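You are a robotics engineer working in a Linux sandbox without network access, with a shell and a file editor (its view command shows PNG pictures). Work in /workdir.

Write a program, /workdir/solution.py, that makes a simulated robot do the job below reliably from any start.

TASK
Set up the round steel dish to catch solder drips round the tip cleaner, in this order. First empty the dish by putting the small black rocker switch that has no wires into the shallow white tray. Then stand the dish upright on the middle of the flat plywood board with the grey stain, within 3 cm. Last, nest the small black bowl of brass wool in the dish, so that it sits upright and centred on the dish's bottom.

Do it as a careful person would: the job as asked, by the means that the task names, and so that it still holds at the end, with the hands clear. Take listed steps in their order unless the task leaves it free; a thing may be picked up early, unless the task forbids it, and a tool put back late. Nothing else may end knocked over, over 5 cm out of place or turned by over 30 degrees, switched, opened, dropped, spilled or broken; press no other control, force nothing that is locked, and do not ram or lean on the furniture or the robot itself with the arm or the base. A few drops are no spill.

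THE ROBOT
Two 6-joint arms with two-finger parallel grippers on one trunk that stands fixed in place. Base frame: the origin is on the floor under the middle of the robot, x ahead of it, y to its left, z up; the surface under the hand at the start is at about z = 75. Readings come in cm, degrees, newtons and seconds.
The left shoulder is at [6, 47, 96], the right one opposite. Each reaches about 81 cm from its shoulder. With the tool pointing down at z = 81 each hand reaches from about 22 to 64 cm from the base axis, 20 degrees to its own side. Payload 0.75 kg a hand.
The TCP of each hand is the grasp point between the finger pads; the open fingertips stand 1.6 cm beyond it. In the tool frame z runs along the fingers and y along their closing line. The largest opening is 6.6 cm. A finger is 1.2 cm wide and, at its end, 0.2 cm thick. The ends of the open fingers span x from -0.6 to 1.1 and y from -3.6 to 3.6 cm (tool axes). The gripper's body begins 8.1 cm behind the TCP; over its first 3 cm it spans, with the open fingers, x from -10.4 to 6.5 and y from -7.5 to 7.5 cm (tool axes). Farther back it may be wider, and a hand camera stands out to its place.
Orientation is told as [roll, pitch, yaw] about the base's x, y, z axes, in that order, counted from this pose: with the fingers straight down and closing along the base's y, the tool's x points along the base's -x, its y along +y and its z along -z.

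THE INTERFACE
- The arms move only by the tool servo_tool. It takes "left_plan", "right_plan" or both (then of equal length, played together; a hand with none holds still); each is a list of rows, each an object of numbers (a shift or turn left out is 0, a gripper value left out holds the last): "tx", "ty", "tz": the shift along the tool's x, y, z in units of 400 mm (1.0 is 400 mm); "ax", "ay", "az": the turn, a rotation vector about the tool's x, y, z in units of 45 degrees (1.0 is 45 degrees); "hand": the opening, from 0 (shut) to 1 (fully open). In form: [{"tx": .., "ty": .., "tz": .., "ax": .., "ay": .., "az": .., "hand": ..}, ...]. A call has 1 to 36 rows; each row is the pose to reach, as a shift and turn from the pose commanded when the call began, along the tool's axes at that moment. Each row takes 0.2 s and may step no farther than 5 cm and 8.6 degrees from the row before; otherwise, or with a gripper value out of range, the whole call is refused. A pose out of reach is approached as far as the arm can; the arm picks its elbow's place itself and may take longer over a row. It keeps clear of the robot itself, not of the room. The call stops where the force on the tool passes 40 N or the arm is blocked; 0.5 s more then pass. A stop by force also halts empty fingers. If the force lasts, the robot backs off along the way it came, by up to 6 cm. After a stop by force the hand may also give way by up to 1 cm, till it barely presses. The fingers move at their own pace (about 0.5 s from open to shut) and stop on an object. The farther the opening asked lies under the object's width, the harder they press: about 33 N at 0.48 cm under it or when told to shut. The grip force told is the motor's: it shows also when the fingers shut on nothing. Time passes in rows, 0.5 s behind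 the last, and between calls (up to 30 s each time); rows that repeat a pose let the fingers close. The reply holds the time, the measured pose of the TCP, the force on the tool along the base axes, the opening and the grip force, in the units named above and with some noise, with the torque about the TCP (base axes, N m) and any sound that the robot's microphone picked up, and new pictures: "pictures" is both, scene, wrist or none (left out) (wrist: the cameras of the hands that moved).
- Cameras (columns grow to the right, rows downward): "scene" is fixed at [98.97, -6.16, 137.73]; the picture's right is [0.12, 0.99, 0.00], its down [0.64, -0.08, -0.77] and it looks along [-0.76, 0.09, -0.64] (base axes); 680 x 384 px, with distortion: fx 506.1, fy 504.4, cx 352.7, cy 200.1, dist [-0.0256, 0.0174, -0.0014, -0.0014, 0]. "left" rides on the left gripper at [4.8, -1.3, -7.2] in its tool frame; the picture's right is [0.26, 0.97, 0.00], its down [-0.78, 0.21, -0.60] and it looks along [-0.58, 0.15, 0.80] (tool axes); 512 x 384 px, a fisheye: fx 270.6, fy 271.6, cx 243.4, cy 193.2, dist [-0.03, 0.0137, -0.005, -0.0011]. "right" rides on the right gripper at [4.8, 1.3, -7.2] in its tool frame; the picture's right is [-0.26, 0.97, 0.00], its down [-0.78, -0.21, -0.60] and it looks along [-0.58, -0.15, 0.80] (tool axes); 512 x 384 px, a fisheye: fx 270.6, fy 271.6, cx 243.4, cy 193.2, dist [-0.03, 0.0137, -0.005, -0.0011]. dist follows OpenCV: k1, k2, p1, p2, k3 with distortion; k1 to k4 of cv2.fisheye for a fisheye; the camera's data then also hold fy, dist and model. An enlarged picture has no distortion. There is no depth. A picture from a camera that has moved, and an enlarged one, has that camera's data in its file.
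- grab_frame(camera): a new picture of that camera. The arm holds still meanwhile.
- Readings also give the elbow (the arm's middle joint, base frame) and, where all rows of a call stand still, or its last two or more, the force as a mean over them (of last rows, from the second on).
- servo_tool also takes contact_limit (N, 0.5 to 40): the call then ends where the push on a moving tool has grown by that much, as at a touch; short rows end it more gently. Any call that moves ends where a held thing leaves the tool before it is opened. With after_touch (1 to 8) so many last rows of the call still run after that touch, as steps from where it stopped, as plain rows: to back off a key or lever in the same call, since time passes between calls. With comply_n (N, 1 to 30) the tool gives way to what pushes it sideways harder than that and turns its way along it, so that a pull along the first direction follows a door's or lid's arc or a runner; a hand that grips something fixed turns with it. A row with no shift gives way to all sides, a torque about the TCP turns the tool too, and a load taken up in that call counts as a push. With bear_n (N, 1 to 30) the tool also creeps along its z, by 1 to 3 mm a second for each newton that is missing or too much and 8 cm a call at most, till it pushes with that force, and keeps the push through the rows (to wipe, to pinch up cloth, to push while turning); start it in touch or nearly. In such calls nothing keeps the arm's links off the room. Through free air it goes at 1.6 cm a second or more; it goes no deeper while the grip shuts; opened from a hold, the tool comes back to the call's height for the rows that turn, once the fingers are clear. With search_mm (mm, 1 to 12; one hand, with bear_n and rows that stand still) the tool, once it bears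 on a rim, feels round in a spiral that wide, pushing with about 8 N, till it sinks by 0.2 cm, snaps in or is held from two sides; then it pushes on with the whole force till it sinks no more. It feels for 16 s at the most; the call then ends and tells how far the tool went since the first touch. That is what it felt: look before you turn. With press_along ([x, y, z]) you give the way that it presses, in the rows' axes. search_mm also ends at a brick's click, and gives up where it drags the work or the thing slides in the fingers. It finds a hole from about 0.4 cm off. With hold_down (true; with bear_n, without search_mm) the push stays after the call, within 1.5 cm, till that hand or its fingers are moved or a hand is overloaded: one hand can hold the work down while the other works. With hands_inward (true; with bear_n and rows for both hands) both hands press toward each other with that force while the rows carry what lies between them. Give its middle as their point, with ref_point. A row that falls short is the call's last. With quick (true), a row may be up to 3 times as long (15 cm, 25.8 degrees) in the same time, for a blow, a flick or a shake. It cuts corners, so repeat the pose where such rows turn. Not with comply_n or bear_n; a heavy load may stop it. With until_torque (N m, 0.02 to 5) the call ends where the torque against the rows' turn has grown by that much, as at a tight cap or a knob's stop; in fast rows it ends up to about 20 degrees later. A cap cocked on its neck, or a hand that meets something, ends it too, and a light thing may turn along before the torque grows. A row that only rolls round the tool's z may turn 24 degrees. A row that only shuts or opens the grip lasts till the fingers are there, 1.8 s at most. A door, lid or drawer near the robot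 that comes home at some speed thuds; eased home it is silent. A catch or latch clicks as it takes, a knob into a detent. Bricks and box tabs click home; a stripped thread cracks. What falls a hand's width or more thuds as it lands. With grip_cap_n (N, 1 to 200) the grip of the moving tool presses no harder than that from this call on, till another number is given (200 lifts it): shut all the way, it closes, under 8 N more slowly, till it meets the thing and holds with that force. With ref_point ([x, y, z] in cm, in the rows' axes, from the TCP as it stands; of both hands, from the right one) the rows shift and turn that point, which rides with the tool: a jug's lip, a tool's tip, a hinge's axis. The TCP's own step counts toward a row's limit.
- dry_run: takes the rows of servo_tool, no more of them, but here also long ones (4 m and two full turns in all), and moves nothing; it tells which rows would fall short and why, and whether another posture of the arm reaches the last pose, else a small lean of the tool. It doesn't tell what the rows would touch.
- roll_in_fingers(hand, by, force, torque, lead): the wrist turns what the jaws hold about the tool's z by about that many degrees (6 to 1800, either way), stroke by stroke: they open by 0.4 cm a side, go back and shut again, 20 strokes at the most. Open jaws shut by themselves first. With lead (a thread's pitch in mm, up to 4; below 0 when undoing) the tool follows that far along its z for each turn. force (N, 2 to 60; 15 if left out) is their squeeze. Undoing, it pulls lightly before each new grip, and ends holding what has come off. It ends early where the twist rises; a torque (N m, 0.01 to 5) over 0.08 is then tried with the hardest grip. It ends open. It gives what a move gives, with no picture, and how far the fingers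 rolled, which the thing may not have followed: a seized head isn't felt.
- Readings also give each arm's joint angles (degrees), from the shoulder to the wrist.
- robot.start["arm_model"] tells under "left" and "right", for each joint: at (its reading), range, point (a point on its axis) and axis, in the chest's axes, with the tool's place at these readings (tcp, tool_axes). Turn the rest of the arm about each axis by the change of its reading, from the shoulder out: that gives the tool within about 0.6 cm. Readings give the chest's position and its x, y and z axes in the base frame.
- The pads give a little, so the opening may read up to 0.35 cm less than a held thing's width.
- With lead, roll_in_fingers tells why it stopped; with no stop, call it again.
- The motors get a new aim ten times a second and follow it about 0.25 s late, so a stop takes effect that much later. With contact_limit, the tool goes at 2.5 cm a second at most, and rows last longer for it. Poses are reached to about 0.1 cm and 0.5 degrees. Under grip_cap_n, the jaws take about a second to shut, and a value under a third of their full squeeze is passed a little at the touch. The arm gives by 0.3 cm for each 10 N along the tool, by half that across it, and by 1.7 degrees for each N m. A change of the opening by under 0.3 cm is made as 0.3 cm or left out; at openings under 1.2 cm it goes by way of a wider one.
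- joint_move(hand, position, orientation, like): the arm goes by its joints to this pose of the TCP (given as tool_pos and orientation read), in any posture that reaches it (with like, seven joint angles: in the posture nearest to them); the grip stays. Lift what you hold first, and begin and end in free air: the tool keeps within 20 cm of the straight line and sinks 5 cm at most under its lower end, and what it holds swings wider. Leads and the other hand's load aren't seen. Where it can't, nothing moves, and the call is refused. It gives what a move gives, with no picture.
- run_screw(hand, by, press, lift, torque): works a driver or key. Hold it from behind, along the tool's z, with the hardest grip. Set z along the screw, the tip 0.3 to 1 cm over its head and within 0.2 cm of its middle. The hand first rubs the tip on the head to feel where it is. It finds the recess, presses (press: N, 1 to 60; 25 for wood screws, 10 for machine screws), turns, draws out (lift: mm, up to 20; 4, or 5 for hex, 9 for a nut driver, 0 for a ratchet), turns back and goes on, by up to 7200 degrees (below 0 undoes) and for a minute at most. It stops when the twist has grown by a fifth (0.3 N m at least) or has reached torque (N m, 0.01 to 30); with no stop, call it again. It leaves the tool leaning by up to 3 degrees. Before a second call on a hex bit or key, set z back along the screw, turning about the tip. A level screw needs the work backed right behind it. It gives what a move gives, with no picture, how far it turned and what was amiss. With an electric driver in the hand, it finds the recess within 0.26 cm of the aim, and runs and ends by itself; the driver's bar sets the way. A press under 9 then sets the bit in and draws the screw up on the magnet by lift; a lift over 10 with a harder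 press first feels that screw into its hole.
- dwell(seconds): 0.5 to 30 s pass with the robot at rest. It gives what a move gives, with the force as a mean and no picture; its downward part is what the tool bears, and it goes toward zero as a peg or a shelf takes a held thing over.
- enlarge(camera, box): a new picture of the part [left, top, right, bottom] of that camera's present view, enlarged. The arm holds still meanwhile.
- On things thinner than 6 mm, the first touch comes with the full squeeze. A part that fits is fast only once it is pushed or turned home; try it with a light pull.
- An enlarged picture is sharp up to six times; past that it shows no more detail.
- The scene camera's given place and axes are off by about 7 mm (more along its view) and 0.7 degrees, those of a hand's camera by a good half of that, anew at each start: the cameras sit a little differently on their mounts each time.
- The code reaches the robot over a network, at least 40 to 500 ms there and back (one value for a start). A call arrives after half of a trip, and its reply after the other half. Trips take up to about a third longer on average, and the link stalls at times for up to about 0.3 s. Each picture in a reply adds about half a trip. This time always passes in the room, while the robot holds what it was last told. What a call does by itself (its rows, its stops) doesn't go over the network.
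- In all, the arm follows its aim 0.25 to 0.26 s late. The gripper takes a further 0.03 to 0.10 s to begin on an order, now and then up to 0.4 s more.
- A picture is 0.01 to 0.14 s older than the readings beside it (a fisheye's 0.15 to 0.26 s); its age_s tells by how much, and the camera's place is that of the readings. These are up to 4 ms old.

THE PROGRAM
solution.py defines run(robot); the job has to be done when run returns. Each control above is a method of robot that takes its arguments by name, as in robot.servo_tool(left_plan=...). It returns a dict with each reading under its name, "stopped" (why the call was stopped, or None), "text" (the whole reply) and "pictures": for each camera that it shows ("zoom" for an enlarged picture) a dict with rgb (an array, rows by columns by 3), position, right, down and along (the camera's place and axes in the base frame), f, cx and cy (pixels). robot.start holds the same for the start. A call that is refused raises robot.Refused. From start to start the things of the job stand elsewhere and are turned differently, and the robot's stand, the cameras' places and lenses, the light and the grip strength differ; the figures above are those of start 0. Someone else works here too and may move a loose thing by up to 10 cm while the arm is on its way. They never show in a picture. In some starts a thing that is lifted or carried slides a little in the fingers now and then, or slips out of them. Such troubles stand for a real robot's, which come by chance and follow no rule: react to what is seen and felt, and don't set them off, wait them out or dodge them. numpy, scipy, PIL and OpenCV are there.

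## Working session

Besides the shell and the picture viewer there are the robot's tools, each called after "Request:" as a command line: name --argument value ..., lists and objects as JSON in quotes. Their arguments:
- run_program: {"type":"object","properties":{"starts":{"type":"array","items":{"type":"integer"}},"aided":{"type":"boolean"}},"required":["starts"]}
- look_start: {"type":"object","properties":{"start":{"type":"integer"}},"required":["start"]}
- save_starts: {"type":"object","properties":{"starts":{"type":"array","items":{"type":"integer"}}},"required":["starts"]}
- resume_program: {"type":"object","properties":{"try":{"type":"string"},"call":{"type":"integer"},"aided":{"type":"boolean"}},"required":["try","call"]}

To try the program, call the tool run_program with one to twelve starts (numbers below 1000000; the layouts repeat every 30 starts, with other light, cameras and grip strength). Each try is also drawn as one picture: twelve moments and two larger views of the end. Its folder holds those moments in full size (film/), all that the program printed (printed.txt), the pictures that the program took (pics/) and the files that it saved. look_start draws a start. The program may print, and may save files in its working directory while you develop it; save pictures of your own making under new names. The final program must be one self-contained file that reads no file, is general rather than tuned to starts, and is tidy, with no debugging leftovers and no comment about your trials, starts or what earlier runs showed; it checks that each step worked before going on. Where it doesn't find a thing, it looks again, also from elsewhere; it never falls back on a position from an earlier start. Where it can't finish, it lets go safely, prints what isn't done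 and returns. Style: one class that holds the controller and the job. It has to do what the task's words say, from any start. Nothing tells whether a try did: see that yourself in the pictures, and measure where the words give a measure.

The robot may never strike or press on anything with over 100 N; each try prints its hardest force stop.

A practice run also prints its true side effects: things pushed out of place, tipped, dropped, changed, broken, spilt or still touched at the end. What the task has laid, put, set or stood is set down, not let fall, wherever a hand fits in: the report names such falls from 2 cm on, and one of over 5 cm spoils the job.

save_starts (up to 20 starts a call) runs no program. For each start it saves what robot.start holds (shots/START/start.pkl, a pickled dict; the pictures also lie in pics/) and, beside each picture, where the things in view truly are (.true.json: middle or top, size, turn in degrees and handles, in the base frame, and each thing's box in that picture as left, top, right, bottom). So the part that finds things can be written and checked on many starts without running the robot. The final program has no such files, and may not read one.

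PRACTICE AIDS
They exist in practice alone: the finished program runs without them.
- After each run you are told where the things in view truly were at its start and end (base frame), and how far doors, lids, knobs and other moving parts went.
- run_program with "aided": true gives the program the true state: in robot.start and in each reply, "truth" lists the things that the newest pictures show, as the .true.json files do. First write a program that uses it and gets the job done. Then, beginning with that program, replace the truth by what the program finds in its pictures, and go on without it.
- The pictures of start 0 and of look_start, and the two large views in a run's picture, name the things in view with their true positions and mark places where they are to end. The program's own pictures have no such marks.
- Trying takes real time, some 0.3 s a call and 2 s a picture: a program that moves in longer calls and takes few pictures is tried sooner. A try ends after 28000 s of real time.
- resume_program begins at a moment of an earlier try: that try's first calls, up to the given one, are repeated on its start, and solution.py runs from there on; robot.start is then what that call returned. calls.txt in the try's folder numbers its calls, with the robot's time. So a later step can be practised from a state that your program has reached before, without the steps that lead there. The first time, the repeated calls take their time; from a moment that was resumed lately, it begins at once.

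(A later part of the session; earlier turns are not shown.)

```bash
cd /workdir && ls && ls src tools && wc -l src/*.py && cat resume.json; cat src/a_head.py
```

```text
__pycache__
pics
resume.json
runs
shots
solution.py
src
src_old1
src_old2
start0
tools
view
src:
a_head.py
b_arm.py
c_move.py
d_cam.py
e_find.py
f_bench.py
g_job.py
z_dev.py

tools:
a4.py
a5.py
a6.py
base.py
cfg.sh
dev.py
e1.py
e2.py
e3.py
e4.py
e5_tail.py
e6_tail.py
ed.py
fing.py
fingfit.py
ident.py
mk.sh
pnp.py
sheet.py
t1.py
t2.py
t3.py
t4.py
t5.py
t6.py
t7.py
t8.py
t9.py
tab.py
tab2.py
v1.py
v2.py
v3.py
v4.py
w1.py
w2.py
w3.py
w4.py
w5.py
w6.py
w7.py
  186 src/a_head.py
   57 src/b_arm.py
  111 src/c_move.py
   97 src/d_cam.py
  240 src/e_find.py
  177 src/f_bench.py
  227 src/g_job.py
   90 src/z_dev.py
 1185 total
{"run": "014_start12", "entry": 39, "done": ["switch", "dish"], "code": "s.put('right')"}"""Set up the steel dish to catch solder drips round the tip cleaner.

The switch goes from the dish into the tray, the dish onto the middle of the
board, and the bowl of brass wool into the dish.

Lengths are in cm and angles in degrees. A pose is a 4 x 4 matrix in the base
frame; the pose of a thing is that of the middle of its underside.
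"""
from itertools import product
from types import SimpleNamespace

import cv2
import numpy as np
from scipy.optimize import least_squares
from scipy.spatial.transform import Rotation

HANDS = ("left", "right")
OTHER = {"left": "right", "right": "left"}
SIDE = {"left": 1, "right": -1}
JOINTS = [0, 1, 3, 4, 5, 6]
UP = np.array([0.0, 0.0, 1.0])
TABLE = 75.0
OPEN = 6.6
HAND = 20.0
BENCH = np.array([45.0, 1.0, TABLE])
BENCH_DEPTH = 38.0

# What goes onto or into what, in this order.
STEPS = {"switch": "tray", "dish": "board", "bowl": "dish"}

# size: the radius or half sides. top, near, floor: the heights of the top edge, of
# the edge that bounds the thing on the camera's side and of its bearing face.
# taper: how much narrower it gets for each cm down. look: how it differs from the
# wooden table. level: the least of that measure just inside its outline.
THINGS = {
    "board": SimpleNamespace(size=(11.0, 7.5), top=1.8, near=1.8, floor=1.8, taper=0.0,
                             look="light", level=0.8),
    "tray": SimpleNamespace(size=(5.5, 4.25), top=1.5, near=1.3, floor=0.4, taper=0.3,
                            look="grey", level=0.3),
    "dish": SimpleNamespace(size=(5.47,), top=4.1, near=4.1, floor=0.4, taper=0.19,
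                            look="grey", level=0.1),
    "bowl": SimpleNamespace(size=(3.0,), top=2.8, near=0.0, floor=2.8, taper=0.0,
                            look="dark", level=-0.6),
    "switch": SimpleNamespace(size=(1.16,), top=2.0, near=0.7, floor=2.0, taper=0.18,
                              look="dark", level=-0.45),
}
MOUTH = SimpleNamespace(size=(2.92,), top=2.8, near=2.8, taper=0.0, look="brass", level=1.2)
WIRE = SimpleNamespace(look="detail")

# The tilts and headings at which to look for a fallen bowl; its outline is alike from both ends.
FALLEN = [(tip, yaw) for tip, count in ((90, 32), (105, 24), (120, 24), (135, 18), (150, 12), (165, 6), (180, 1))
          for yaw in np.arange(0, 180 if tip == 90 else 360, 360 / count)]

# What turns the bowl over in its own frame, and the tilts at which to let go of it when it was
# found standing, on its side or upside down; from these it settles a quarter turn nearer upright.
FLIP = np.array([[1.0, 0, 0, 0], [0, -1, 0, 0], [0, 0, -1, MOUTH.top], [0, 0, 0, 1]])
LET_GO = [(0,), (35, 45, 55), (90, 104)]

# The opening that goes round each thing, the force that holds it, and the
# openings that show it to be held.
GRIPS = {
    "switch": SimpleNamespace(opening=3.2, force=12, held=(1.2, 2.7)),
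    "dish": SimpleNamespace(opening=2.6, force=200, held=(0.06, 1.2)),
    "bowl": SimpleNamespace(opening=OPEN, force=20, held=(2.0, 6.4)),
}
CONTRAST = 0.12

# How far off centre the dish and the bowl may stand.
CENTRED = {"dish": 1.8, "bowl": 0.55}

# A place that both hands reach, the cost of setting a thing down there on its
# way, and the cost from which on a pose can't be taken.
BETWEEN = np.array([41.0, 0.0, TABLE])
DETOUR = 6.0
HOPELESS = 16.0

# What each hand looks at to calibrate, how far short of it, and with what roll.
STATIONS = {
    "left": [("tray", 6, 0), ("board", 26, -35), ("dish", 6, 35), ("dish", 30, 0), ("bowl", 6, -20)],
    "right": [("board", 22, 0), ("bowl", 6, 35), ("dish", 32, -35), ("dish", 6, 0), ("board", 6, 20)],
}

# How far the joints' zeros and the scene camera's pose may be off.
JOINT_DOUBT = np.array([1.2, 0.4, 0.4, 3.0, 1.0, 3.0])
SCENE_DOUBT = np.array([1.0, 1.0, 1.0, 0.7, 0.7, 0.7])

# Friction holds each joint this far behind its aim. The shoulder's lag grows with
# its angle: the table gives angles, and the lag there while it falls and rises.
LAG = np.array([0.1, 0.0, 0.15, 0.12, 0.17, 0.15])
SHOULDER_LAG = ([-10, 19, 40, 60], [-0.9, -1.2, -2.2, -2.4], [0.8, 0.8, 0.3, 0.25])

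# The point between the pads that grips, in the tool's frame.
PADS = np.array([0.25, 0.0, 0.7])

# The open finger on the tool's +y side: the edges that the hand's camera sees,
# and corners that enclose its blade and its root.
FINGER_EDGES = [
    ((1.587, 5.049, -1.989), (0.890, 3.700, 1.352), 14),
    ((0.601, 3.300, 1.692), (0.101, 3.300, 1.698), 5),
    ((-0.245, 3.326, 1.414), (-1.788, 3.738, -2.996), 16),
]
FINGER_TIP = [(-0.15, 3.3, 1.7), (0.85, 3.3, 1.7), (0.85, 3.55, 1.7), (-0.15, 3.55, 1.7)]
FINGER_MIDDLE = [(-1.8, 3.75, -3.0), (-1.8, 5.45, -3.0), (2.0, 4.0, -3.0), (1.85, 5.45, -3.0)]
FINGER_ROOT = [(2.2, 4.2, -4.4), (2.2, 6.6, -4.4), (-1.8, 4.4, -7.5), (-1.8, 7.2, -7.5)]

# The gripper's body and its camera, as the middles and half sides of boxes.
BODY = [((0, 0, -9.0), (3.0, 7.5, 2.0)), ((-2, 0, -11.0), (8.5, 3.0, 4.0))]
CORNERS = np.array(np.meshgrid([-1, 1], [-1, 1], [-1, 1])).reshape(3, -1).T


def frame(shift=(0, 0, 0), turn=(0, 0, 0)):
    """The pose with this place and this rotation vector."""
    pose = np.eye(4)
    pose[:3, :3] = cv2.Rodrigues(np.radians(np.array(turn, float)))[0]
    pose[:3, 3] = shift
    return pose


def nudged(pose, change):
    """The pose shifted, and turned about its own place, along the base axes."""
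    result = frame(turn=change[3:]) @ pose
    result[:3, 3] = pose[:3, 3] + change[:3]
    return result


def difference(pose, start):
    """The change that nudges start into pose."""
    turn = Rotation.from_matrix(pose[:3, :3] @ start[:3, :3].T).as_rotvec(degrees=True)
    return np.r_[pose[:3, 3] - start[:3, 3], turn]


def apply(pose, points):
    return np.asarray(points, float) @ pose[:3, :3].T + pose[:3, 3]


def pointing(point, heading, lean, roll=0.0):
    """The tool's pose with the fingers down, leaning towards heading."""
    return frame(point, heading * UP) @ frame(turn=(0, 180 - lean, 0)) @ frame(turn=roll * UP)


def tilt(pose):
    return np.degrees(np.arccos(np.clip(pose[2, 2], -1, 1)))


def quarters(pose):
    """0 for a thing that stands, 1 for one on its side and 2 for one upside down."""
    return round(tilt(pose) / 90)


def unit(vectors):
    return vectors / (np.linalg.norm(vectors, axis=-1, keepdims=True) + 1e-9)


def filled(corners):
    """Points spread through the convex body with these corners."""
    first, second = np.triu_indices(len(corners), 1)
    shares = np.linspace(0, 1, 7)[:, None, None]
    return (corners[first] * shares + corners[second] * (1 - shares)).reshape(-1, 3)


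def sample(image, pixels):
    pixels = np.clip(pixels, -1e4, 1e4).astype(np.float32)
    return cv2.remap(image, pixels, None, cv2.INTER_LINEAR)


def nearest(image, pixels):
    cells = np.clip(np.rint(pixels), 0, np.subtract(image.shape[::-1], 1)).astype(int)
    return image[cells[..., 1], cells[..., 0]]


class DripCatcher:
    """Controller and job."""

    def __init__(self, robot):
        self.robot = robot
        self.reading = robot.start
        self.arms = {hand: self.read_arm(hand) for hand in HANDS}
        self.way = {hand: np.zeros(6) for hand in HANDS}
        self.aim = {hand: self.told_pose(hand) for hand in HANDS}
        self.mount = {hand: np.eye(4) for hand in HANDS}
        self.error = {camera: np.zeros(6) for camera in HANDS + ("scene",)}
        self.place = {}
        self.held = {}
        self.done = set()
        self.dropped = set()
```

```bash
cd /workdir && cat src/g_job.py src/z_dev.py
```

```text
    # ------------------------------------------------------ picking, placing

    def grasps(self, name):
        """Ways to hold a thing, each as its cost and the tool's pose in the thing's frame.

        The dish is held by its wall and a bowl on its side by its ends, all else across its width.
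        """
        turns = quarters(self.stance(name))
        if name == "dish" or turns == 1:
            wall = frame([2.0, 0, 1.4], (0, 90, 0)) if turns else frame([5.2, 0, 2.9], (0, 11, 0))
            return [((lean / 20) ** 2, wall @ pointing((0, 0, 0), side, lean) @ frame(-PADS))
                    for lean in range(0, 1 if turns else 49, 4) for side in (90, -90)]
        grasps = []
        for lean in range(0, 49, 4):
            for tips, cost in [(0.45, 0.0)] if name == "switch" else [(0.9, 0.0), (1.2, 0.4), (1.5, 1.2)]:
                height = tips + np.cos(np.radians(lean)) + 0.6 * np.sin(np.radians(lean))
                grasp = pointing(height * UP, 0, lean) @ frame(-PADS)
                grasps.append(((lean / 22) ** 2 + cost, FLIP @ grasp if turns else grasp))
        return grasps

    def stance(self, name):
        """The frame that a thing is grasped in: the switch is taken from above even if it lies."""
        return self.standing(name, self.middle(name)) if name == "switch" else self.place[name]

    def best_pose(self, hand, name, stance, grasp, across=UP):
        """The least cost and the tool's pose for this grasp, turned round the thing's axis."""
        points, best = np.vstack(self.hand_parts(GRIPS[name].opening)), (np.inf, None)
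        poses = [stance @ frame(turn=yaw * UP) @ grasp for yaw in range(0, 360, 12)]
        costs = [self.strain(hand, pose) + 30 * (pose[:2, 1] @ across[:2]) ** 2 for pose in poses]
        for index in np.argsort(costs):
            if costs[index] < best[0]:
                room = self.gap(name, apply(poses[index], points))
                cost = costs[index] + 20 * max(0.5 - room, 0) ** 2
                best = min(best, (cost, poses[index]), key=lambda option: option[0])
        return best

    def setting(self, hand, name, place, grasp):
        """The least cost and the tool's pose to let go of a thing at place."""
        angles, axis, options = LET_GO[quarters(self.stance(name))], unit(np.cross(UP, grasp[:3, 2])), []
        for angle in angles:
            cost, pose = self.best_pose(hand, name, place, self.resting(name, frame(turn=angle * axis)) @ grasp)
            options.append((cost + (angle - angles[0]) / 10, pose))
        return min(options, key=lambda option: option[0])

    def destination(self, hand, name, grasp, halfway):
        """The cost and the tool's pose for the thing's goal, or for halfway if it needs a new grasp."""
        if quarters(self.stance(name)):
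            return self.setting(hand, name, halfway, grasp)
        best = self.setting(hand, name, self.standing(name, self.place[STEPS[name]][:3, 3]), grasp)
        if best[0] > DETOUR and np.linalg.norm((halfway - self.place[name])[:2, 3]) > 5:
            cost, pose = self.setting(hand, name, halfway, grasp)
            best = min(best, (cost + DETOUR, pose), key=lambda option: option[0])
        return best

    def plan(self, name):
        """The hand and the grasp that suit both the thing's place and its goal best."""
        stance, halfway, options = self.stance(name), self.free_place(name, BETWEEN), []
        across = self.place[name][:3, 2] if name == "switch" else UP
        for hand in HANDS:
            for cost, grasp in self.grasps(name):
                taking, pose = self.best_pose(hand, name, stance, grasp, across)
                if taking < HOPELESS:
                    cost += taking + self.destination(hand, name, grasp, halfway)[0]
                    options.append((cost, hand, np.linalg.inv(stance) @ pose))
        cost, hand, grasp = min(options, key=lambda option: option[0], default=(np.inf, None, None))
        if cost > 2 * HOPELESS:
            raise RuntimeError(f"neither hand can take the {name} to the {STEPS[name]}")
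        return hand, grasp

    def check(self, hand, name):
        """Look at a thing from the hand, and note if it is where it belongs. Answers as see does."""
        view, target = self.look(hand), STEPS[name]
        for other in self.bearers(name, self.middle(name), 2.0):
            self.see(view, other, 4.0)
        seen = self.see(view, name)
        if name == "switch":
            placed = self.outside(target, self.middle(name))[0] < -0.9
        else:
            off = np.linalg.norm((self.place[name] - self.place[target])[:2, 3])
            placed = off < CENTRED[name] and tilt(self.place[name]) < 6
        if seen and placed and name not in self.dropped:
            self.done.add(name)
        return seen

    def pick(self, name):
        """Close in on a thing, looking at each stage, and grip it. Returns the hand if it holds."""
        hand, grasp = self.plan(name)
        self.park(OTHER[hand])
        self.withdraw(hand)
        for back in (10, 4.5, 2.5, 0):
            stance = self.stance(name)
            goal = stance @ grasp @ frame(-back * UP)
            arrived = self.move(hand, goal, 2.5 if back > 5 else 0.5)
            arrived = arrived and (back > 5 or self.trim(hand, goal, 0.3 if back else 0.2))
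            seen = self.check(hand, name)
            shift = np.linalg.norm(difference(self.stance(name), stance)[:5] * [1, 1, 1, 0.1, 0.1])
            lost = not seen if back else seen is False
            if not arrived or lost or name in self.done or shift > (2.0 if back > 3 else 0.5):
                self.withdraw(hand)
                return None
            if back > 5:
                self.grip(hand, GRIPS[name].opening)
        self.held[hand] = name, np.linalg.inv(self.stance(name)) @ self.tool(hand)
        self.dropped.discard(name)
        self.grip(hand, 0, GRIPS[name].force)
        return hand if self.holds(hand) else None

    def holds(self, hand):
        """Whether the fingers still hold their thing; if not, they let go and draw back."""
        name, grasp = self.held[hand]
        low, high = GRIPS[name].held
        if low < self.opening(hand) < high:
            return True
        lost = (self.tool(hand) @ np.linalg.inv(grasp))[:3, 3]
        self.place[name] = self.standing(name, lost)
        if lost[2] > self.place[name][2, 3] + 3.5:
            self.dropped.add(name)
        self.release(hand)
        return False

    def measure_hold(self, hand, view):
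        """Find how the held dish or bowl now sits; it can slide on the pads and turn between them."""
        name, grasp = self.held[hand]
        if name == "switch" or quarters(self.stance(name)):
            return
        tool, doubt = self.tool(hand), (0.6, 0.2, 0.6, 5 if name == "dish" else 2, 10, 3)
        pads, pose = tool @ frame(PADS), tool @ np.linalg.inv(grasp)
        best = self.fit_thing(view, name, pose, doubt, pivot=pads)
        for turn, slide in product((0, 14, -14), (0, 0.9, 1.8)):
            if best.support < 0.85:
                guess = pads @ frame(slide * UP, (0, turn, 0)) @ np.linalg.inv(pads) @ pose
                found = self.fit_thing(view, name, guess, doubt, (1.0, 0.5, 0.3, 0.15), pads)
                best = found if found.support > best.support + 0.1 else best
        if best.support > 0.55:
            self.held[hand] = name, np.linalg.inv(best.pose) @ tool

    def carry(self, hand, goal):
        """Take the held thing to above goal, low but clear of all. False if it is lost."""
        name, grasp = self.held[hand]
        points = np.vstack(self.hand_parts(self.opening(hand)) + [apply(np.linalg.inv(grasp), self.body(name))])
        poses = np.array(self.line(hand, goal, 1.2))
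        needed = np.array([pose[2, 3] + self.rise(name, apply(pose, points)) for pose in poses])
        apart = np.linalg.norm(poses[:, None, :2, 3] - poses[:, :2, 3], axis=2)
        poses[:, 2, 3] = (needed - np.maximum(apart - 1.5, 0)).max(axis=1)
        if poses[0, 2, 3] > self.tool(hand)[2, 3] + 0.4:
            self.move(hand, poses[0], 0.6)
        if self.holds(hand) and len(poses) > 2:
            self.follow(hand, poses)
        return hand in self.held and self.holds(hand)

    def touch_down(self, hand, goal):
        """Lower the held thing in short steps till it bears. False if it stays well above goal."""
        self.move(hand, frame(0.7 * UP) @ goal, 0.5)
        heights = [self.tool(hand)[2, 3] - goal[2, 3]]
        while -0.05 < heights[-1] < 2.0 and (len(heights) < 3 or heights[-3] - heights[-1] > 0.12):
            self.follow(hand, [frame(max(heights[-1] - 0.4, -0.2) * UP) @ goal] * 2)
            heights.append(self.tool(hand)[2, 3] - goal[2, 3])
        return heights[-1] < 1.2

    def release(self, hand):
        name, _ = self.held.pop(hand)
        self.grip(hand, min(GRIPS[name].opening + 0.8, OPEN))
        self.withdraw(hand)
        self.grip(hand, OPEN)

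    def put(self, hand, aside=False):
        """Set the held thing down at its goal, or on a free place if that can't be done."""
        name, grasp = self.held[hand]
        start, target, goal = self.place[name][:3, 3], STEPS[name], self.tool(hand)
        for attempt in range(10):
            if not self.carry(hand, goal):
                return
            view = self.look(hand)
            self.measure_hold(hand, view)
            grasp, earlier = self.held[hand][1], list(STEPS)[:list(STEPS).index(name)]
            if not aside and not self.see(view, target, 4.0):
                centre = self.place[target][:3, 3]
                aside = self.see(self.zoom(centre, 13 + THINGS[target].size[0]), target) is False
            aside = aside or attempt > 6 or not self.done.issuperset(earlier)
            if aside:
                goal = self.setting(hand, name, self.free_place(name, start), grasp)[1]
            else:
                goal = self.destination(hand, name, grasp, self.free_place(name, BETWEEN))[1]
            tool = self.tool(hand)
            if np.linalg.norm(difference(goal, tool) * [1, 1, 0, 0.2, 0.2, 0.05]) > 1.5 and attempt < 9:
                continue
            self.trim(hand, frame((tool - goal)[2, 3] * UP) @ goal, 0.6)
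            if self.holds(hand) and self.touch_down(hand, goal):
                break
            if hand not in self.held:
                return
        self.place[name] = self.standing(name, (self.tool(hand) @ np.linalg.inv(grasp))[:3, 3])
        self.release(hand)
        self.check(hand, name)

    # -------------------------------------------------------------- the job

    def work(self):
        self.get_bearings()
        for _ in range(20):
            name = next((name for name in STEPS if name not in self.done), None)
            if name is None:
                for hand in HANDS:
                    self.park(hand)
                for name in THINGS:
                    self.find(name)
                if self.done == set(STEPS):
                    return
            else:
                self.find(STEPS[name])
                self.find(name)
                hand = self.pick(name)
                if hand:
                    self.put(hand)
        raise RuntimeError("too many tries")

    def run(self):
        try:
            self.work()
        except (RuntimeError, self.robot.Refused) as trouble:
            print("Stopped:", trouble)
            for hand in list(self.held):
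                self.put(hand, aside=True)
        for hand in HANDS:
            self.park(hand)
        for name, target in STEPS.items():
            print(f"{name} to {target}:", "done" if name in self.done else "NOT done")


import pickle as _pk, time as _tm, sys as _sys
np.set_printoptions(linewidth=220, suppress=True, precision=2)
_NAMES={'steel dish':'dish','sleeve tray':'tray','plywood offcut':'board','brass wool tip cleaner':'bowl','spare rocker switch':'switch'}
def _truth(r): return {_NAMES[t['name']]:t for t in r.get('truth',[]) or [] if 'centre' in t and t['name'] in _NAMES}
class Dev(DripCatcher):
    def __init__(s, robot):
        s.log=[]; s.truth={}; s.calls=0; me=s
        class Spy:
            start=_OLD[0] if _CFG else robot.start; Refused=robot.Refused
            def __getattr__(_, name):
                def call(**k):
                    r=getattr(robot,name)(**k); me.calls+=1; T=_truth(r)
                    if r.get('pictures'):
                        for n,t in T.items():
                            o=me.truth.get(n)
                            if o and n not in [a for a,b in me.held.values()] and np.linalg.norm(np.subtract(o['centre'],t['centre']))>.25: print('   ## truth',n,o['centre'],'->',t['centre'],'tilt',t['tilt'])
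                        me.truth.update(T); f=_sys._getframe(); tag=[]
                        while f: tag.append(f.f_code.co_name); f=f.f_back
                        tag=' '.join(t for t in tag[::-1] if t in ('get_bearings','pick','put','check','find'))
                        cam=k['camera']; pic=dict(list(r['pictures'].values())[0]); pic['rgb']=cv2.imencode('.png',pic['rgb'])[1]
                        me.log.append(dict(tag=tag,call=me.calls,cam=cam,pic=pic,reading={a:b for a,b in me.reading.items() if a not in('pictures','truth','arm_model')},truth=T,error={a:b.copy() for a,b in me.error.items()},mount={a:b.copy() for a,b in me.mount.items()},place={a:b.copy() for a,b in me.place.items()},held=dict(me.held)))
                    if r.get('stopped'): print('   !! [%d] stopped'%me.calls,r['stopped'])
                    if 'sound' in r.get('text','').lower() or 'heard' in r.get('text','').lower(): print('   !! [%d]'%me.calls,[l for l in r['text'].split('\n') if 'sound' in l.lower() or 'heard' in l.lower()])
                    return r
                return call
        super().__init__(Spy()); s.truth=_truth(robot.start)
    def p(s,*a): print('  [%d|%d]'%(s.calls,len(s.log)-1),*a)
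    def st(s,hand,goal): return ('err',difference(s.tool(hand),goal),'q',s.angles(hand).round(),'F',s.reading[hand+'_ft_force'],'w',s.opening(hand))
    def off(s,name,pose):
        t=s.truth.get(name)
        return '' if t is None else 'off %s true tilt %d'%(apply(pose,UP*t['size'][2]/2)-t['centre'],t['tilt'])
    def move(s,hand,goal,pace=2.0):
        r=super().move(hand,goal,pace); s.p('move',hand,goal[:3,3],'lean %.0f'%np.degrees(np.arccos(-goal[2,2])),*s.st(hand,goal)); return r
    def trim(s,hand,goal,depth=0.2):
        n=s.calls; r=super().trim(hand,goal,depth); s.p('trim',r,s.calls-n,*s.st(hand,goal)); return r
    def carry(s,hand,goal):
        r=super().carry(hand,goal); s.p('carry',r,goal[:3,3],*s.st(hand,goal)); return r
    def follow(s,hand,poses):
        r=super().follow(hand,poses); s.zs=getattr(s,'zs',[])+[(s.tool(hand)[2,3],s.reading[hand+'_ft_force'][2])]; return r
    def touch_down(s,hand,goal):
        s.zs=[]; r=super().touch_down(hand,goal); s.p('touch',r,' '.join('%.2f(%.0f)'%(z-goal[2,3],f) for z,f in s.zs),*s.st(hand,goal)); return r
    def grip(s,hand,width,force=200):
        super().grip(hand,width,force); s.p('grip',hand,width,force,'->',s.opening(hand),s.reading[hand+'_grasp_force'])
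    def calibrate(s,S):
        t=_tm.time(); o=super().calibrate(S); s.p('calib',s.error,'n',len(S),'med %.2f'%(3*np.median(np.abs(o.fun))),'%.1fs'%(_tm.time()-t))
        for n,P in s.place.items(): s.p('  ',n,s.off(n,P))
        return o
    def plan(s,name):
        t=_tm.time(); hand,grasp=super().plan(name); pose=s.stance(name)@grasp
        s.p('PLAN',name,hand,'lean %.0f'%np.degrees(np.arccos(-pose[2,2])),'strain %.1f gap %.2f'%(s.strain(hand,pose),s.gap(name,apply(pose,np.vstack(s.hand_parts(GRIPS[name].opening))))),'%.1fs'%(_tm.time()-t)); return hand,grasp
    def fit_thing(s,views,name,*a,**k):
        f=super().fit_thing(views,name,*a,**k); s.fits=getattr(s,'fits',[])+[f]; return f
    def fs(s): return ' '.join('%.2f/%.2f'%(f.support,f.seen) for f in s.fits)
    def see(s,view,name,*a,**k):
        s.fits=[]; r=super().see(view,name,*a,**k); f=max(s.fits,key=lambda f:f.support)
        s.p('see',view.camera,name,r,s.fs(),*((f.pose[:3,3],'tilt %.0f'%tilt(f.pose),f.pose[:2,2] if tilt(f.pose)>10 else '',s.off(name,f.pose)) if r else ())); return r
    def measure_hold(s,hand,view):
        s.fits=[]; name,g0=s.held[hand]; super().measure_hold(hand,view); P=s.tool(hand)@np.linalg.inv(s.held[hand][1])
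        s.p('hold',name,s.fs(),'slid',difference(np.linalg.inv(s.held[hand][1]),np.linalg.inv(g0)),'tilt %.1f'%tilt(P),s.off(name,P))
    def check(s,hand,name):
        r=super().check(hand,name)
        if name in s.done: s.p('DONE',name,(s.place[name]-s.place[STEPS[name]])[:3,3])
        return r
    def get_bearings(s):
        if not _CFG: return super().get_bearings()
        e=_OLD[1][_CFG['entry']]; s.error=e['error']; s.mount=dict(e['mount']); s.place=e['place']; s.held=dict(e['held']); s.done=set(_CFG['done'])
        s.reading={**e['reading'],'stopped':None}; s.aim={h:s.told_pose(h) for h in HANDS}
        exec(_CFG['code'],{**globals(),'s':s})
    def drop(s,off,name='bowl',target='dish',ang=0,pics=True):
        hand=list(s.held)[0]; grasp=s.held[hand][1]; goal=s.destination(hand,name,grasp,s.free_place(name,BETWEEN))[1]
        d=(s.tool(hand)-goal)[:3,3]*[1,1,0]; d=apply(frame(turn=ang*UP),d/np.linalg.norm(d)); 
        if s.carry(hand,frame(d*off)@goal): s.grip(hand,OPEN); s.holds(hand)
        if pics: s.pics(s.place[name][:3,3])
    def pics(s,c):
        for h in HANDS: s.park(h)
        s.zoom(c,15)
        for h in HANDS: s.look_at(h,c)
        print('NOW',s.truth['bowl'],s.truth['dish'])
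import os as _os, json as _js
_CFG=_js.load(open('/workdir/resume.json')) if _os.path.exists('/workdir/resume.json') else None
_OLD=_pk.load(open('/workdir/runs/%s/log.pkl'%_CFG['run'],'rb')) if _CFG else None
def run(robot):
    d=Dev(robot)
    try: d.run()
    finally:
        _pk.dump((d.robot.start,d.log),open('log.pkl','wb'))
        T=d.truth
        if len(T)==5: print('TRUE dish-board %.2f bowl-dish %.2f switch-tray %.2f tilts'%tuple(np.linalg.norm(np.subtract(T[a]['centre'],T[b]['centre'])[:2]) for a,b in (('dish','board'),('bowl','dish'),('switch','tray'))),[T[a]['tilt'] for a in ('dish','bowl','switch')],'calls',d.calls,'pics',len(d.log))
```

```bash
cd /workdir && cat src/b_arm.py src/c_move.py src/d_cam.py
```

```text
    # ------------------------------------------------------------ arm model

    def read_arm(self, hand):
        model = self.robot.start["arm_model"][hand]
        chest = np.array(self.robot.start["chest position"])
        axes = np.array(model["axis"])[JOINTS]
        tool = frame(chest + model["tcp"])
        tool[:3, :3] = Rotation.from_matrix(np.array(model["tool_axes"]).T).as_matrix()
        return SimpleNamespace(
            at=np.array(model["at"])[JOINTS], limits=np.array(model["range"])[JOINTS],
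            axes=axes / np.linalg.norm(axes, axis=1, keepdims=True),
            points=np.array(model["point"])[JOINTS] + chest, tool=tool)

    def angles(self, hand):
        return np.array(self.reading[hand + "_joint angles"])[JOINTS]

    def forward(self, hand, angles):
        """The tool's pose at these joint angles, and the joints' axes and places."""
        arm, link, axes, points = self.arms[hand], np.eye(4), [], []
        for axis, point, angle in zip(arm.axes, arm.points, angles - arm.at):
            axes.append(link[:3, :3] @ axis)
            points.append(apply(link, point))
            joint = frame(turn=axis * angle)
            joint[:3, 3] = point - joint[:3, :3] @ point
            link = link @ joint
        return link @ arm.tool, np.array(axes), np.array(points)

    def inverse(self, hand, goal, angles):
        """The joint angles near the given ones that bring the tool closest to goal."""
        for _ in range(30):
            pose, axes, points = self.forward(hand, angles)
            jacobian = np.c_[np.radians(np.cross(axes, pose[:3, 3] - points)), axes]
            step = np.linalg.solve(jacobian @ jacobian.T + 1e-4 * np.eye(6),
                                   jacobian @ difference(goal, pose))
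            angles = angles + step * min(1.0, 20.0 / max(np.abs(step).max(), 1e-9))
            angles[2] = max(angles[2], 12.0)
            if np.abs(step).max() < 0.005:
                break
        return angles

    def told_pose(self, hand):
        pose = frame(self.reading[hand + "_tool_pos"])
        turn = Rotation.from_euler("xyz", self.reading[hand + "_orientation"], degrees=True)
        pose[:3, :3] = turn.as_matrix() @ np.diag([-1.0, 1.0, -1.0])
        return pose

    def correction(self, hand, angles, error):
        """What takes a told pose to the true one if the joint readings are off by error."""
        true, told = self.forward(hand, angles + error)[0], self.forward(hand, angles)[0]
        return true @ np.linalg.inv(told)

    def tool(self, hand):
        return self.correction(hand, self.angles(hand), self.error[hand]) @ self.told_pose(hand)

    def opening(self, hand):
        return self.reading[hand + "_grip_width"]

    # --------------------------------------------------------------- motion

    @staticmethod
    def lag(angles, way):
        """How far the joints trail their aims after moving this way (1 up, -1 down)."""
        falling, rising = (np.interp(angles[1], SHOULDER_LAG[0], lags) for lags in SHOULDER_LAG[1:])
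        lag = LAG * way
        lag[1] = np.interp(way[1], [-1, 1], [falling, rising])
        return lag

    def follow(self, hand, poses):
        """Run the tool through these poses, leading each joint by its lag. False if stopped."""
        error, angles, way, aims = self.error[hand], self.angles(hand), self.way[hand], [self.aim[hand]]
        offset = difference(aims[0], self.forward(hand, angles + self.lag(angles, way))[0])
        for pose in poses:
            step = self.inverse(hand, pose, angles + error) - error - angles
            step[np.abs(step) < np.where(step * way > 0, 0.02, 0.1)] = 0
            angles, way = angles + step, np.where(step == 0, way, np.sign(step))
            aim = nudged(self.forward(hand, angles + self.lag(angles, way))[0], offset)
            last, stride = aims[-1], difference(aim, aims[-1])
            count = int(max(np.linalg.norm(stride[:3]) / 4, np.linalg.norm(stride[3:]) / 7)) + 1
            aims += [nudged(last, stride * (part + 1) / count) for part in range(count)]
        self.way[hand] = way
        return self.send(hand, aims[1:])

    def send(self, hand, aims):
        for first in range(0, len(aims), 36):
            origin, rows = np.linalg.inv(self.aim[hand]), []
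            for aim in aims[first:first + 36]:
                values = difference(origin @ aim, np.eye(4)) / [40, 40, 40, 45, 45, 45]
                rows.append(dict(zip(("tx", "ty", "tz", "ax", "ay", "az"), values.tolist())))
            self.reading, self.aim[hand] = self.robot.servo_tool(**{hand + "_plan": rows}), aim
            if self.reading["stopped"]:
                self.aim[hand], self.way[hand] = self.told_pose(hand), np.zeros(6)
                return False
        return True

    def line(self, hand, goal, pace):
        """Poses from here to goal that start and end gently, at most pace (cm) apart."""
        start = self.tool(hand)
        change = difference(goal, start)
        length = max(np.linalg.norm(change[:3]), np.linalg.norm(change[3:]) / 2.5)
        share = np.linspace(0, 1, int(1.5 * length / pace) + 3)[1:]
        return [nudged(start, change * s * s * (3 - 2 * s)) for s in share]

    def trim(self, hand, goal, depth=0.2):
        """Close in on goal by swinging the wrist alone, which moves most finely."""
        for _ in range(6):
            tool = self.tool(hand)
            x, y, z = apply(np.linalg.inv(tool), goal[:3, 3])
            if np.hypot(x, y) < 0.1 and abs(z) < depth:
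                return True
            swing = frame(-HAND * UP, np.degrees([-y, x, 0]) / HAND) @ frame(HAND * UP)
            pose = tool @ swing if abs(z) < depth and np.hypot(x, y) < 0.6 else goal
            if np.linalg.norm([x, y, z]) > 1.5 or not self.follow(hand, [pose] * 2):
                return False
        return np.linalg.norm(self.tool(hand)[:3, 3] - goal[:3, 3]) < 2 * depth

    def move(self, hand, goal, pace=2.0):
        return self.follow(hand, self.line(hand, goal, pace))

    def grip(self, hand, width, force=200):
        rows = [{"hand": width / OPEN}] * 2
        self.reading = self.robot.servo_tool(**{hand + "_plan": rows}, grip_cap_n=force)

    def strain(self, hand, pose):
        """How awkward a pose is for an arm: about 0 when easy, over 10 when out of reach."""
        arm = self.arms[hand]
        upper, fore, tool = np.linalg.norm(
            np.diff(np.vstack([arm.points[[1, 2, 4]], arm.tool[:3, 3]]), axis=0), axis=1)
        x, y, z = apply(pose, -tool * UP) - arm.points[1]
        span = np.linalg.norm([x, y, z])
        slope = np.arccos(min((span ** 2 + fore ** 2 - upper ** 2) / (2 * span * fore), 1.0))
        slope -= np.arcsin(z / span)
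        heading = frame(turn=np.degrees(np.arctan2(y, x)) * UP)
        ahead, aside, above = (heading @ frame(turn=(0, np.degrees(slope), 0)))[:3, :3].T @ pose[:3, 2]
        bend, twist = np.degrees([np.arccos(ahead), np.arctan2(aside, -above)])
        roll = np.degrees(np.arccos(np.clip(-heading[:3, 0] @ pose[:3, 0], -1, 1)))
        slack = upper + fore - span
        excess = [(3.3 - slack) / 0.7, (6 - slack) / 3, (22 - bend) / 8, (bend - 105) / 5,
                  abs(twist) / 50, roll / 150, (roll - 105) / 10]
        return (np.maximum(excess, 0) ** 2).sum()

    def heading(self, hand, point):
        x, y, _ = point - self.arms[hand].points[1]
        return np.degrees(np.arctan2(y, x))

    def withdraw(self, hand):
        """Draw the hand back along its fingers till it is above all things."""
        tool = self.tool(hand)
        if tool[2, 3] < TABLE + 10:
            self.move(hand, tool @ frame(UP * (TABLE + 11 - tool[2, 3]) / min(tool[2, 2], -0.6)), 0.8)

    def park(self, hand):
        """Take the hand out of the other's and the cameras' way."""
        self.withdraw(hand)
        point = np.array([26.0, SIDE[hand] * 30.0, TABLE + 27])
        if np.linalg.norm(self.tool(hand)[:3, 3] - point) > 3:
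            self.move(hand, pointing(point, self.heading(hand, point), 0), 2.5)

    def look_at(self, hand, point, short=6, roll=0):
        """Take a picture of point from high up, with the wrist that much short of it."""
        self.park(OTHER[hand])
        self.withdraw(hand)
        shoulder, heading = self.arms[hand].points[1], self.heading(hand, point)
        distance = np.linalg.norm((point - shoulder)[:2])
        out = np.clip(distance - short, 28, 52)
        lean = np.clip(np.degrees(np.arctan2(distance - 4 - out, 37)), 0, 28)
        wrist = apply(frame([*shoulder[:2], TABLE + 37], heading * UP), [out, 0, 0])
        self.move(hand, pointing(wrist, heading, lean, roll) @ frame(HAND * UP), 2.5)
        return self.look(hand)
    # -------------------------------------------------------------- cameras

    def make_view(self, camera, picture):
        """A picture with its camera's pose, its colour measures and its usable pixels."""
        told = frame(picture["position"])
        told[:3, :3] = Rotation.from_matrix(
            np.c_[picture["right"], picture["down"], picture["along"]]).as_matrix()
        view = SimpleNamespace(
            camera=camera, told=told, model=picture.get("model"), dist=picture.get("dist"),
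            focal=np.array([picture["f"], picture.get("fy", picture["f"])]),
            centre=np.array([picture["cx"], picture["cy"]]),
            angles=self.angles(camera) if camera in HANDS else None)
        view.pose = self.camera_pose(view, self.error[camera])

        red, green, blue = cv2.split(cv2.GaussianBlur(picture["rgb"].astype(np.float32), (0, 0), 0.8))
        wood = (red > 60) & (green < 0.92 * red) & (blue < 0.8 * green)
        wood = wood if wood.mean() > 0.01 else red > 0
        level, tint = np.median(red[wood]), np.median(blue[wood] / red[wood])
        red, blue = red / level, blue / level
        grey, shade = blue - tint * red, np.log(red + blue + 0.2)
        view.looks = {"dark": -red, "grey": grey, "light": red - 2 * np.maximum(grey - 0.1, 0),
                      "brass": (red - blue) / (red + blue + 0.05) - np.log(blue + 0.03) / 2,
                      "detail": shade - cv2.GaussianBlur(shade, (0, 0), 4)}

        free = (picture["rgb"].max(axis=2) > 2).astype(np.uint8)
        free = cv2.morphologyEx(free, cv2.MORPH_CLOSE, np.ones((15, 15)))
        view.free = cv2.erode(free, np.ones((7, 7)), borderValue=0).astype(np.float32)
        return self.masked(view, self.robot_parts(camera))

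    def masked(self, view, parts):
        """The view without the pixels that these convex point sets cover."""
        hidden = np.zeros(view.free.shape, np.uint8)
        for part in parts:
            if (apply(np.linalg.inv(view.pose), part)[:, 2] > -3).all():
                pixels = np.clip(self.project(view, part), -3000, 3000).astype(np.int32)
                cv2.fillConvexPoly(hidden, cv2.convexHull(pixels), 1)
        free = view.free * (cv2.dilate(hidden, np.ones((7, 7))) == 0)
        return SimpleNamespace(**{**vars(view), "free": free})

    def camera_pose(self, view, error):
        if view.camera == "scene":
            return nudged(view.told, error)
        return self.correction(view.camera, view.angles, error) @ view.told @ self.mount[view.camera]

    @staticmethod
    def hand_parts(opening):
        """Convex point sets in the tool's frame: four for the fingers, then the body."""
        fingers = [np.add(FINGER_MIDDLE + end, [0, (opening - OPEN) / 2, 0]) * [1, side, 1]
                   for end in (FINGER_TIP, FINGER_ROOT) for side in (1, -1)]
        return [filled(part) for part in fingers + [CORNERS * half + middle for middle, half in BODY]]

    def robot_parts(self, camera):
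        """Convex point sets that enclose what of the robot may block this camera."""
        if camera in HANDS:
            return [apply(self.tool(camera), part) for part in self.hand_parts(self.opening(camera))[:4]]
        parts = []
        for hand in HANDS:
            tool = self.tool(hand)
            joints = self.forward(hand, self.angles(hand) + self.error[hand])[2][[1, 2, 4]]
            joints = np.vstack([joints, apply(tool, -12 * UP)])[:, None] + 3.5 * CORNERS
            parts += [apply(tool, part) for part in self.hand_parts(self.opening(hand))]
            parts += [np.vstack(link) for link in zip(joints, joints[1:])]
        return parts

    @staticmethod
    def project(view, points, pose=None):
        pose = view.pose if pose is None else pose
        x, y, z = np.moveaxis((points - pose[:3, 3]) @ pose[:3, :3], -1, 0)
        k = view.dist
        if view.model == "fisheye":
            radius = np.hypot(x, y) + 1e-9
            angle = np.arctan2(radius, z)
            bent = np.polyval([k[3], k[2], k[1], k[0], 1], np.minimum(angle, 1.3) ** 2)
            a, b = x * angle * bent / radius, y * angle * bent / radius
        else:
            a, b = x / np.maximum(z, 1e-3), y / np.maximum(z, 1e-3)
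            if k is not None:
                r2 = a * a + b * b
                bent = 1 + r2 * (k[0] + r2 * (k[1] + r2 * k[4]))
                a, b = (a * bent + 2 * k[2] * a * b + k[3] * (r2 + 2 * a * a),
                        b * bent + 2 * k[3] * a * b + k[2] * (r2 + 2 * b * b))
        return np.stack([a, b], axis=-1) * view.focal + view.centre

    def look(self, camera):
        return self.make_view(camera, self.robot.grab_frame(camera=camera)["pictures"][camera])

    def zoom(self, centre, reach):
        """The scene camera's enlarged view of what lies within reach of centre."""
        angle = np.radians(np.arange(0, 360, 15))
        ring = centre + reach * np.c_[np.cos(angle), np.sin(angle), 0 * angle]
        whole = self.make_view("scene", self.robot.start["pictures"]["scene"])
        pixels, size = self.project(whole, np.vstack([ring, ring + 4 * UP])), whole.free.shape[::-1]
        low = np.clip(pixels.min(axis=0), 0, np.subtract(size, 40))
        high = np.clip(pixels.max(axis=0), low + 39, size)
        reply = self.robot.enlarge(camera="scene", box=[int(value) for value in (*low, *high)])
        return self.make_view("scene", reply["pictures"]["zoom"])
```

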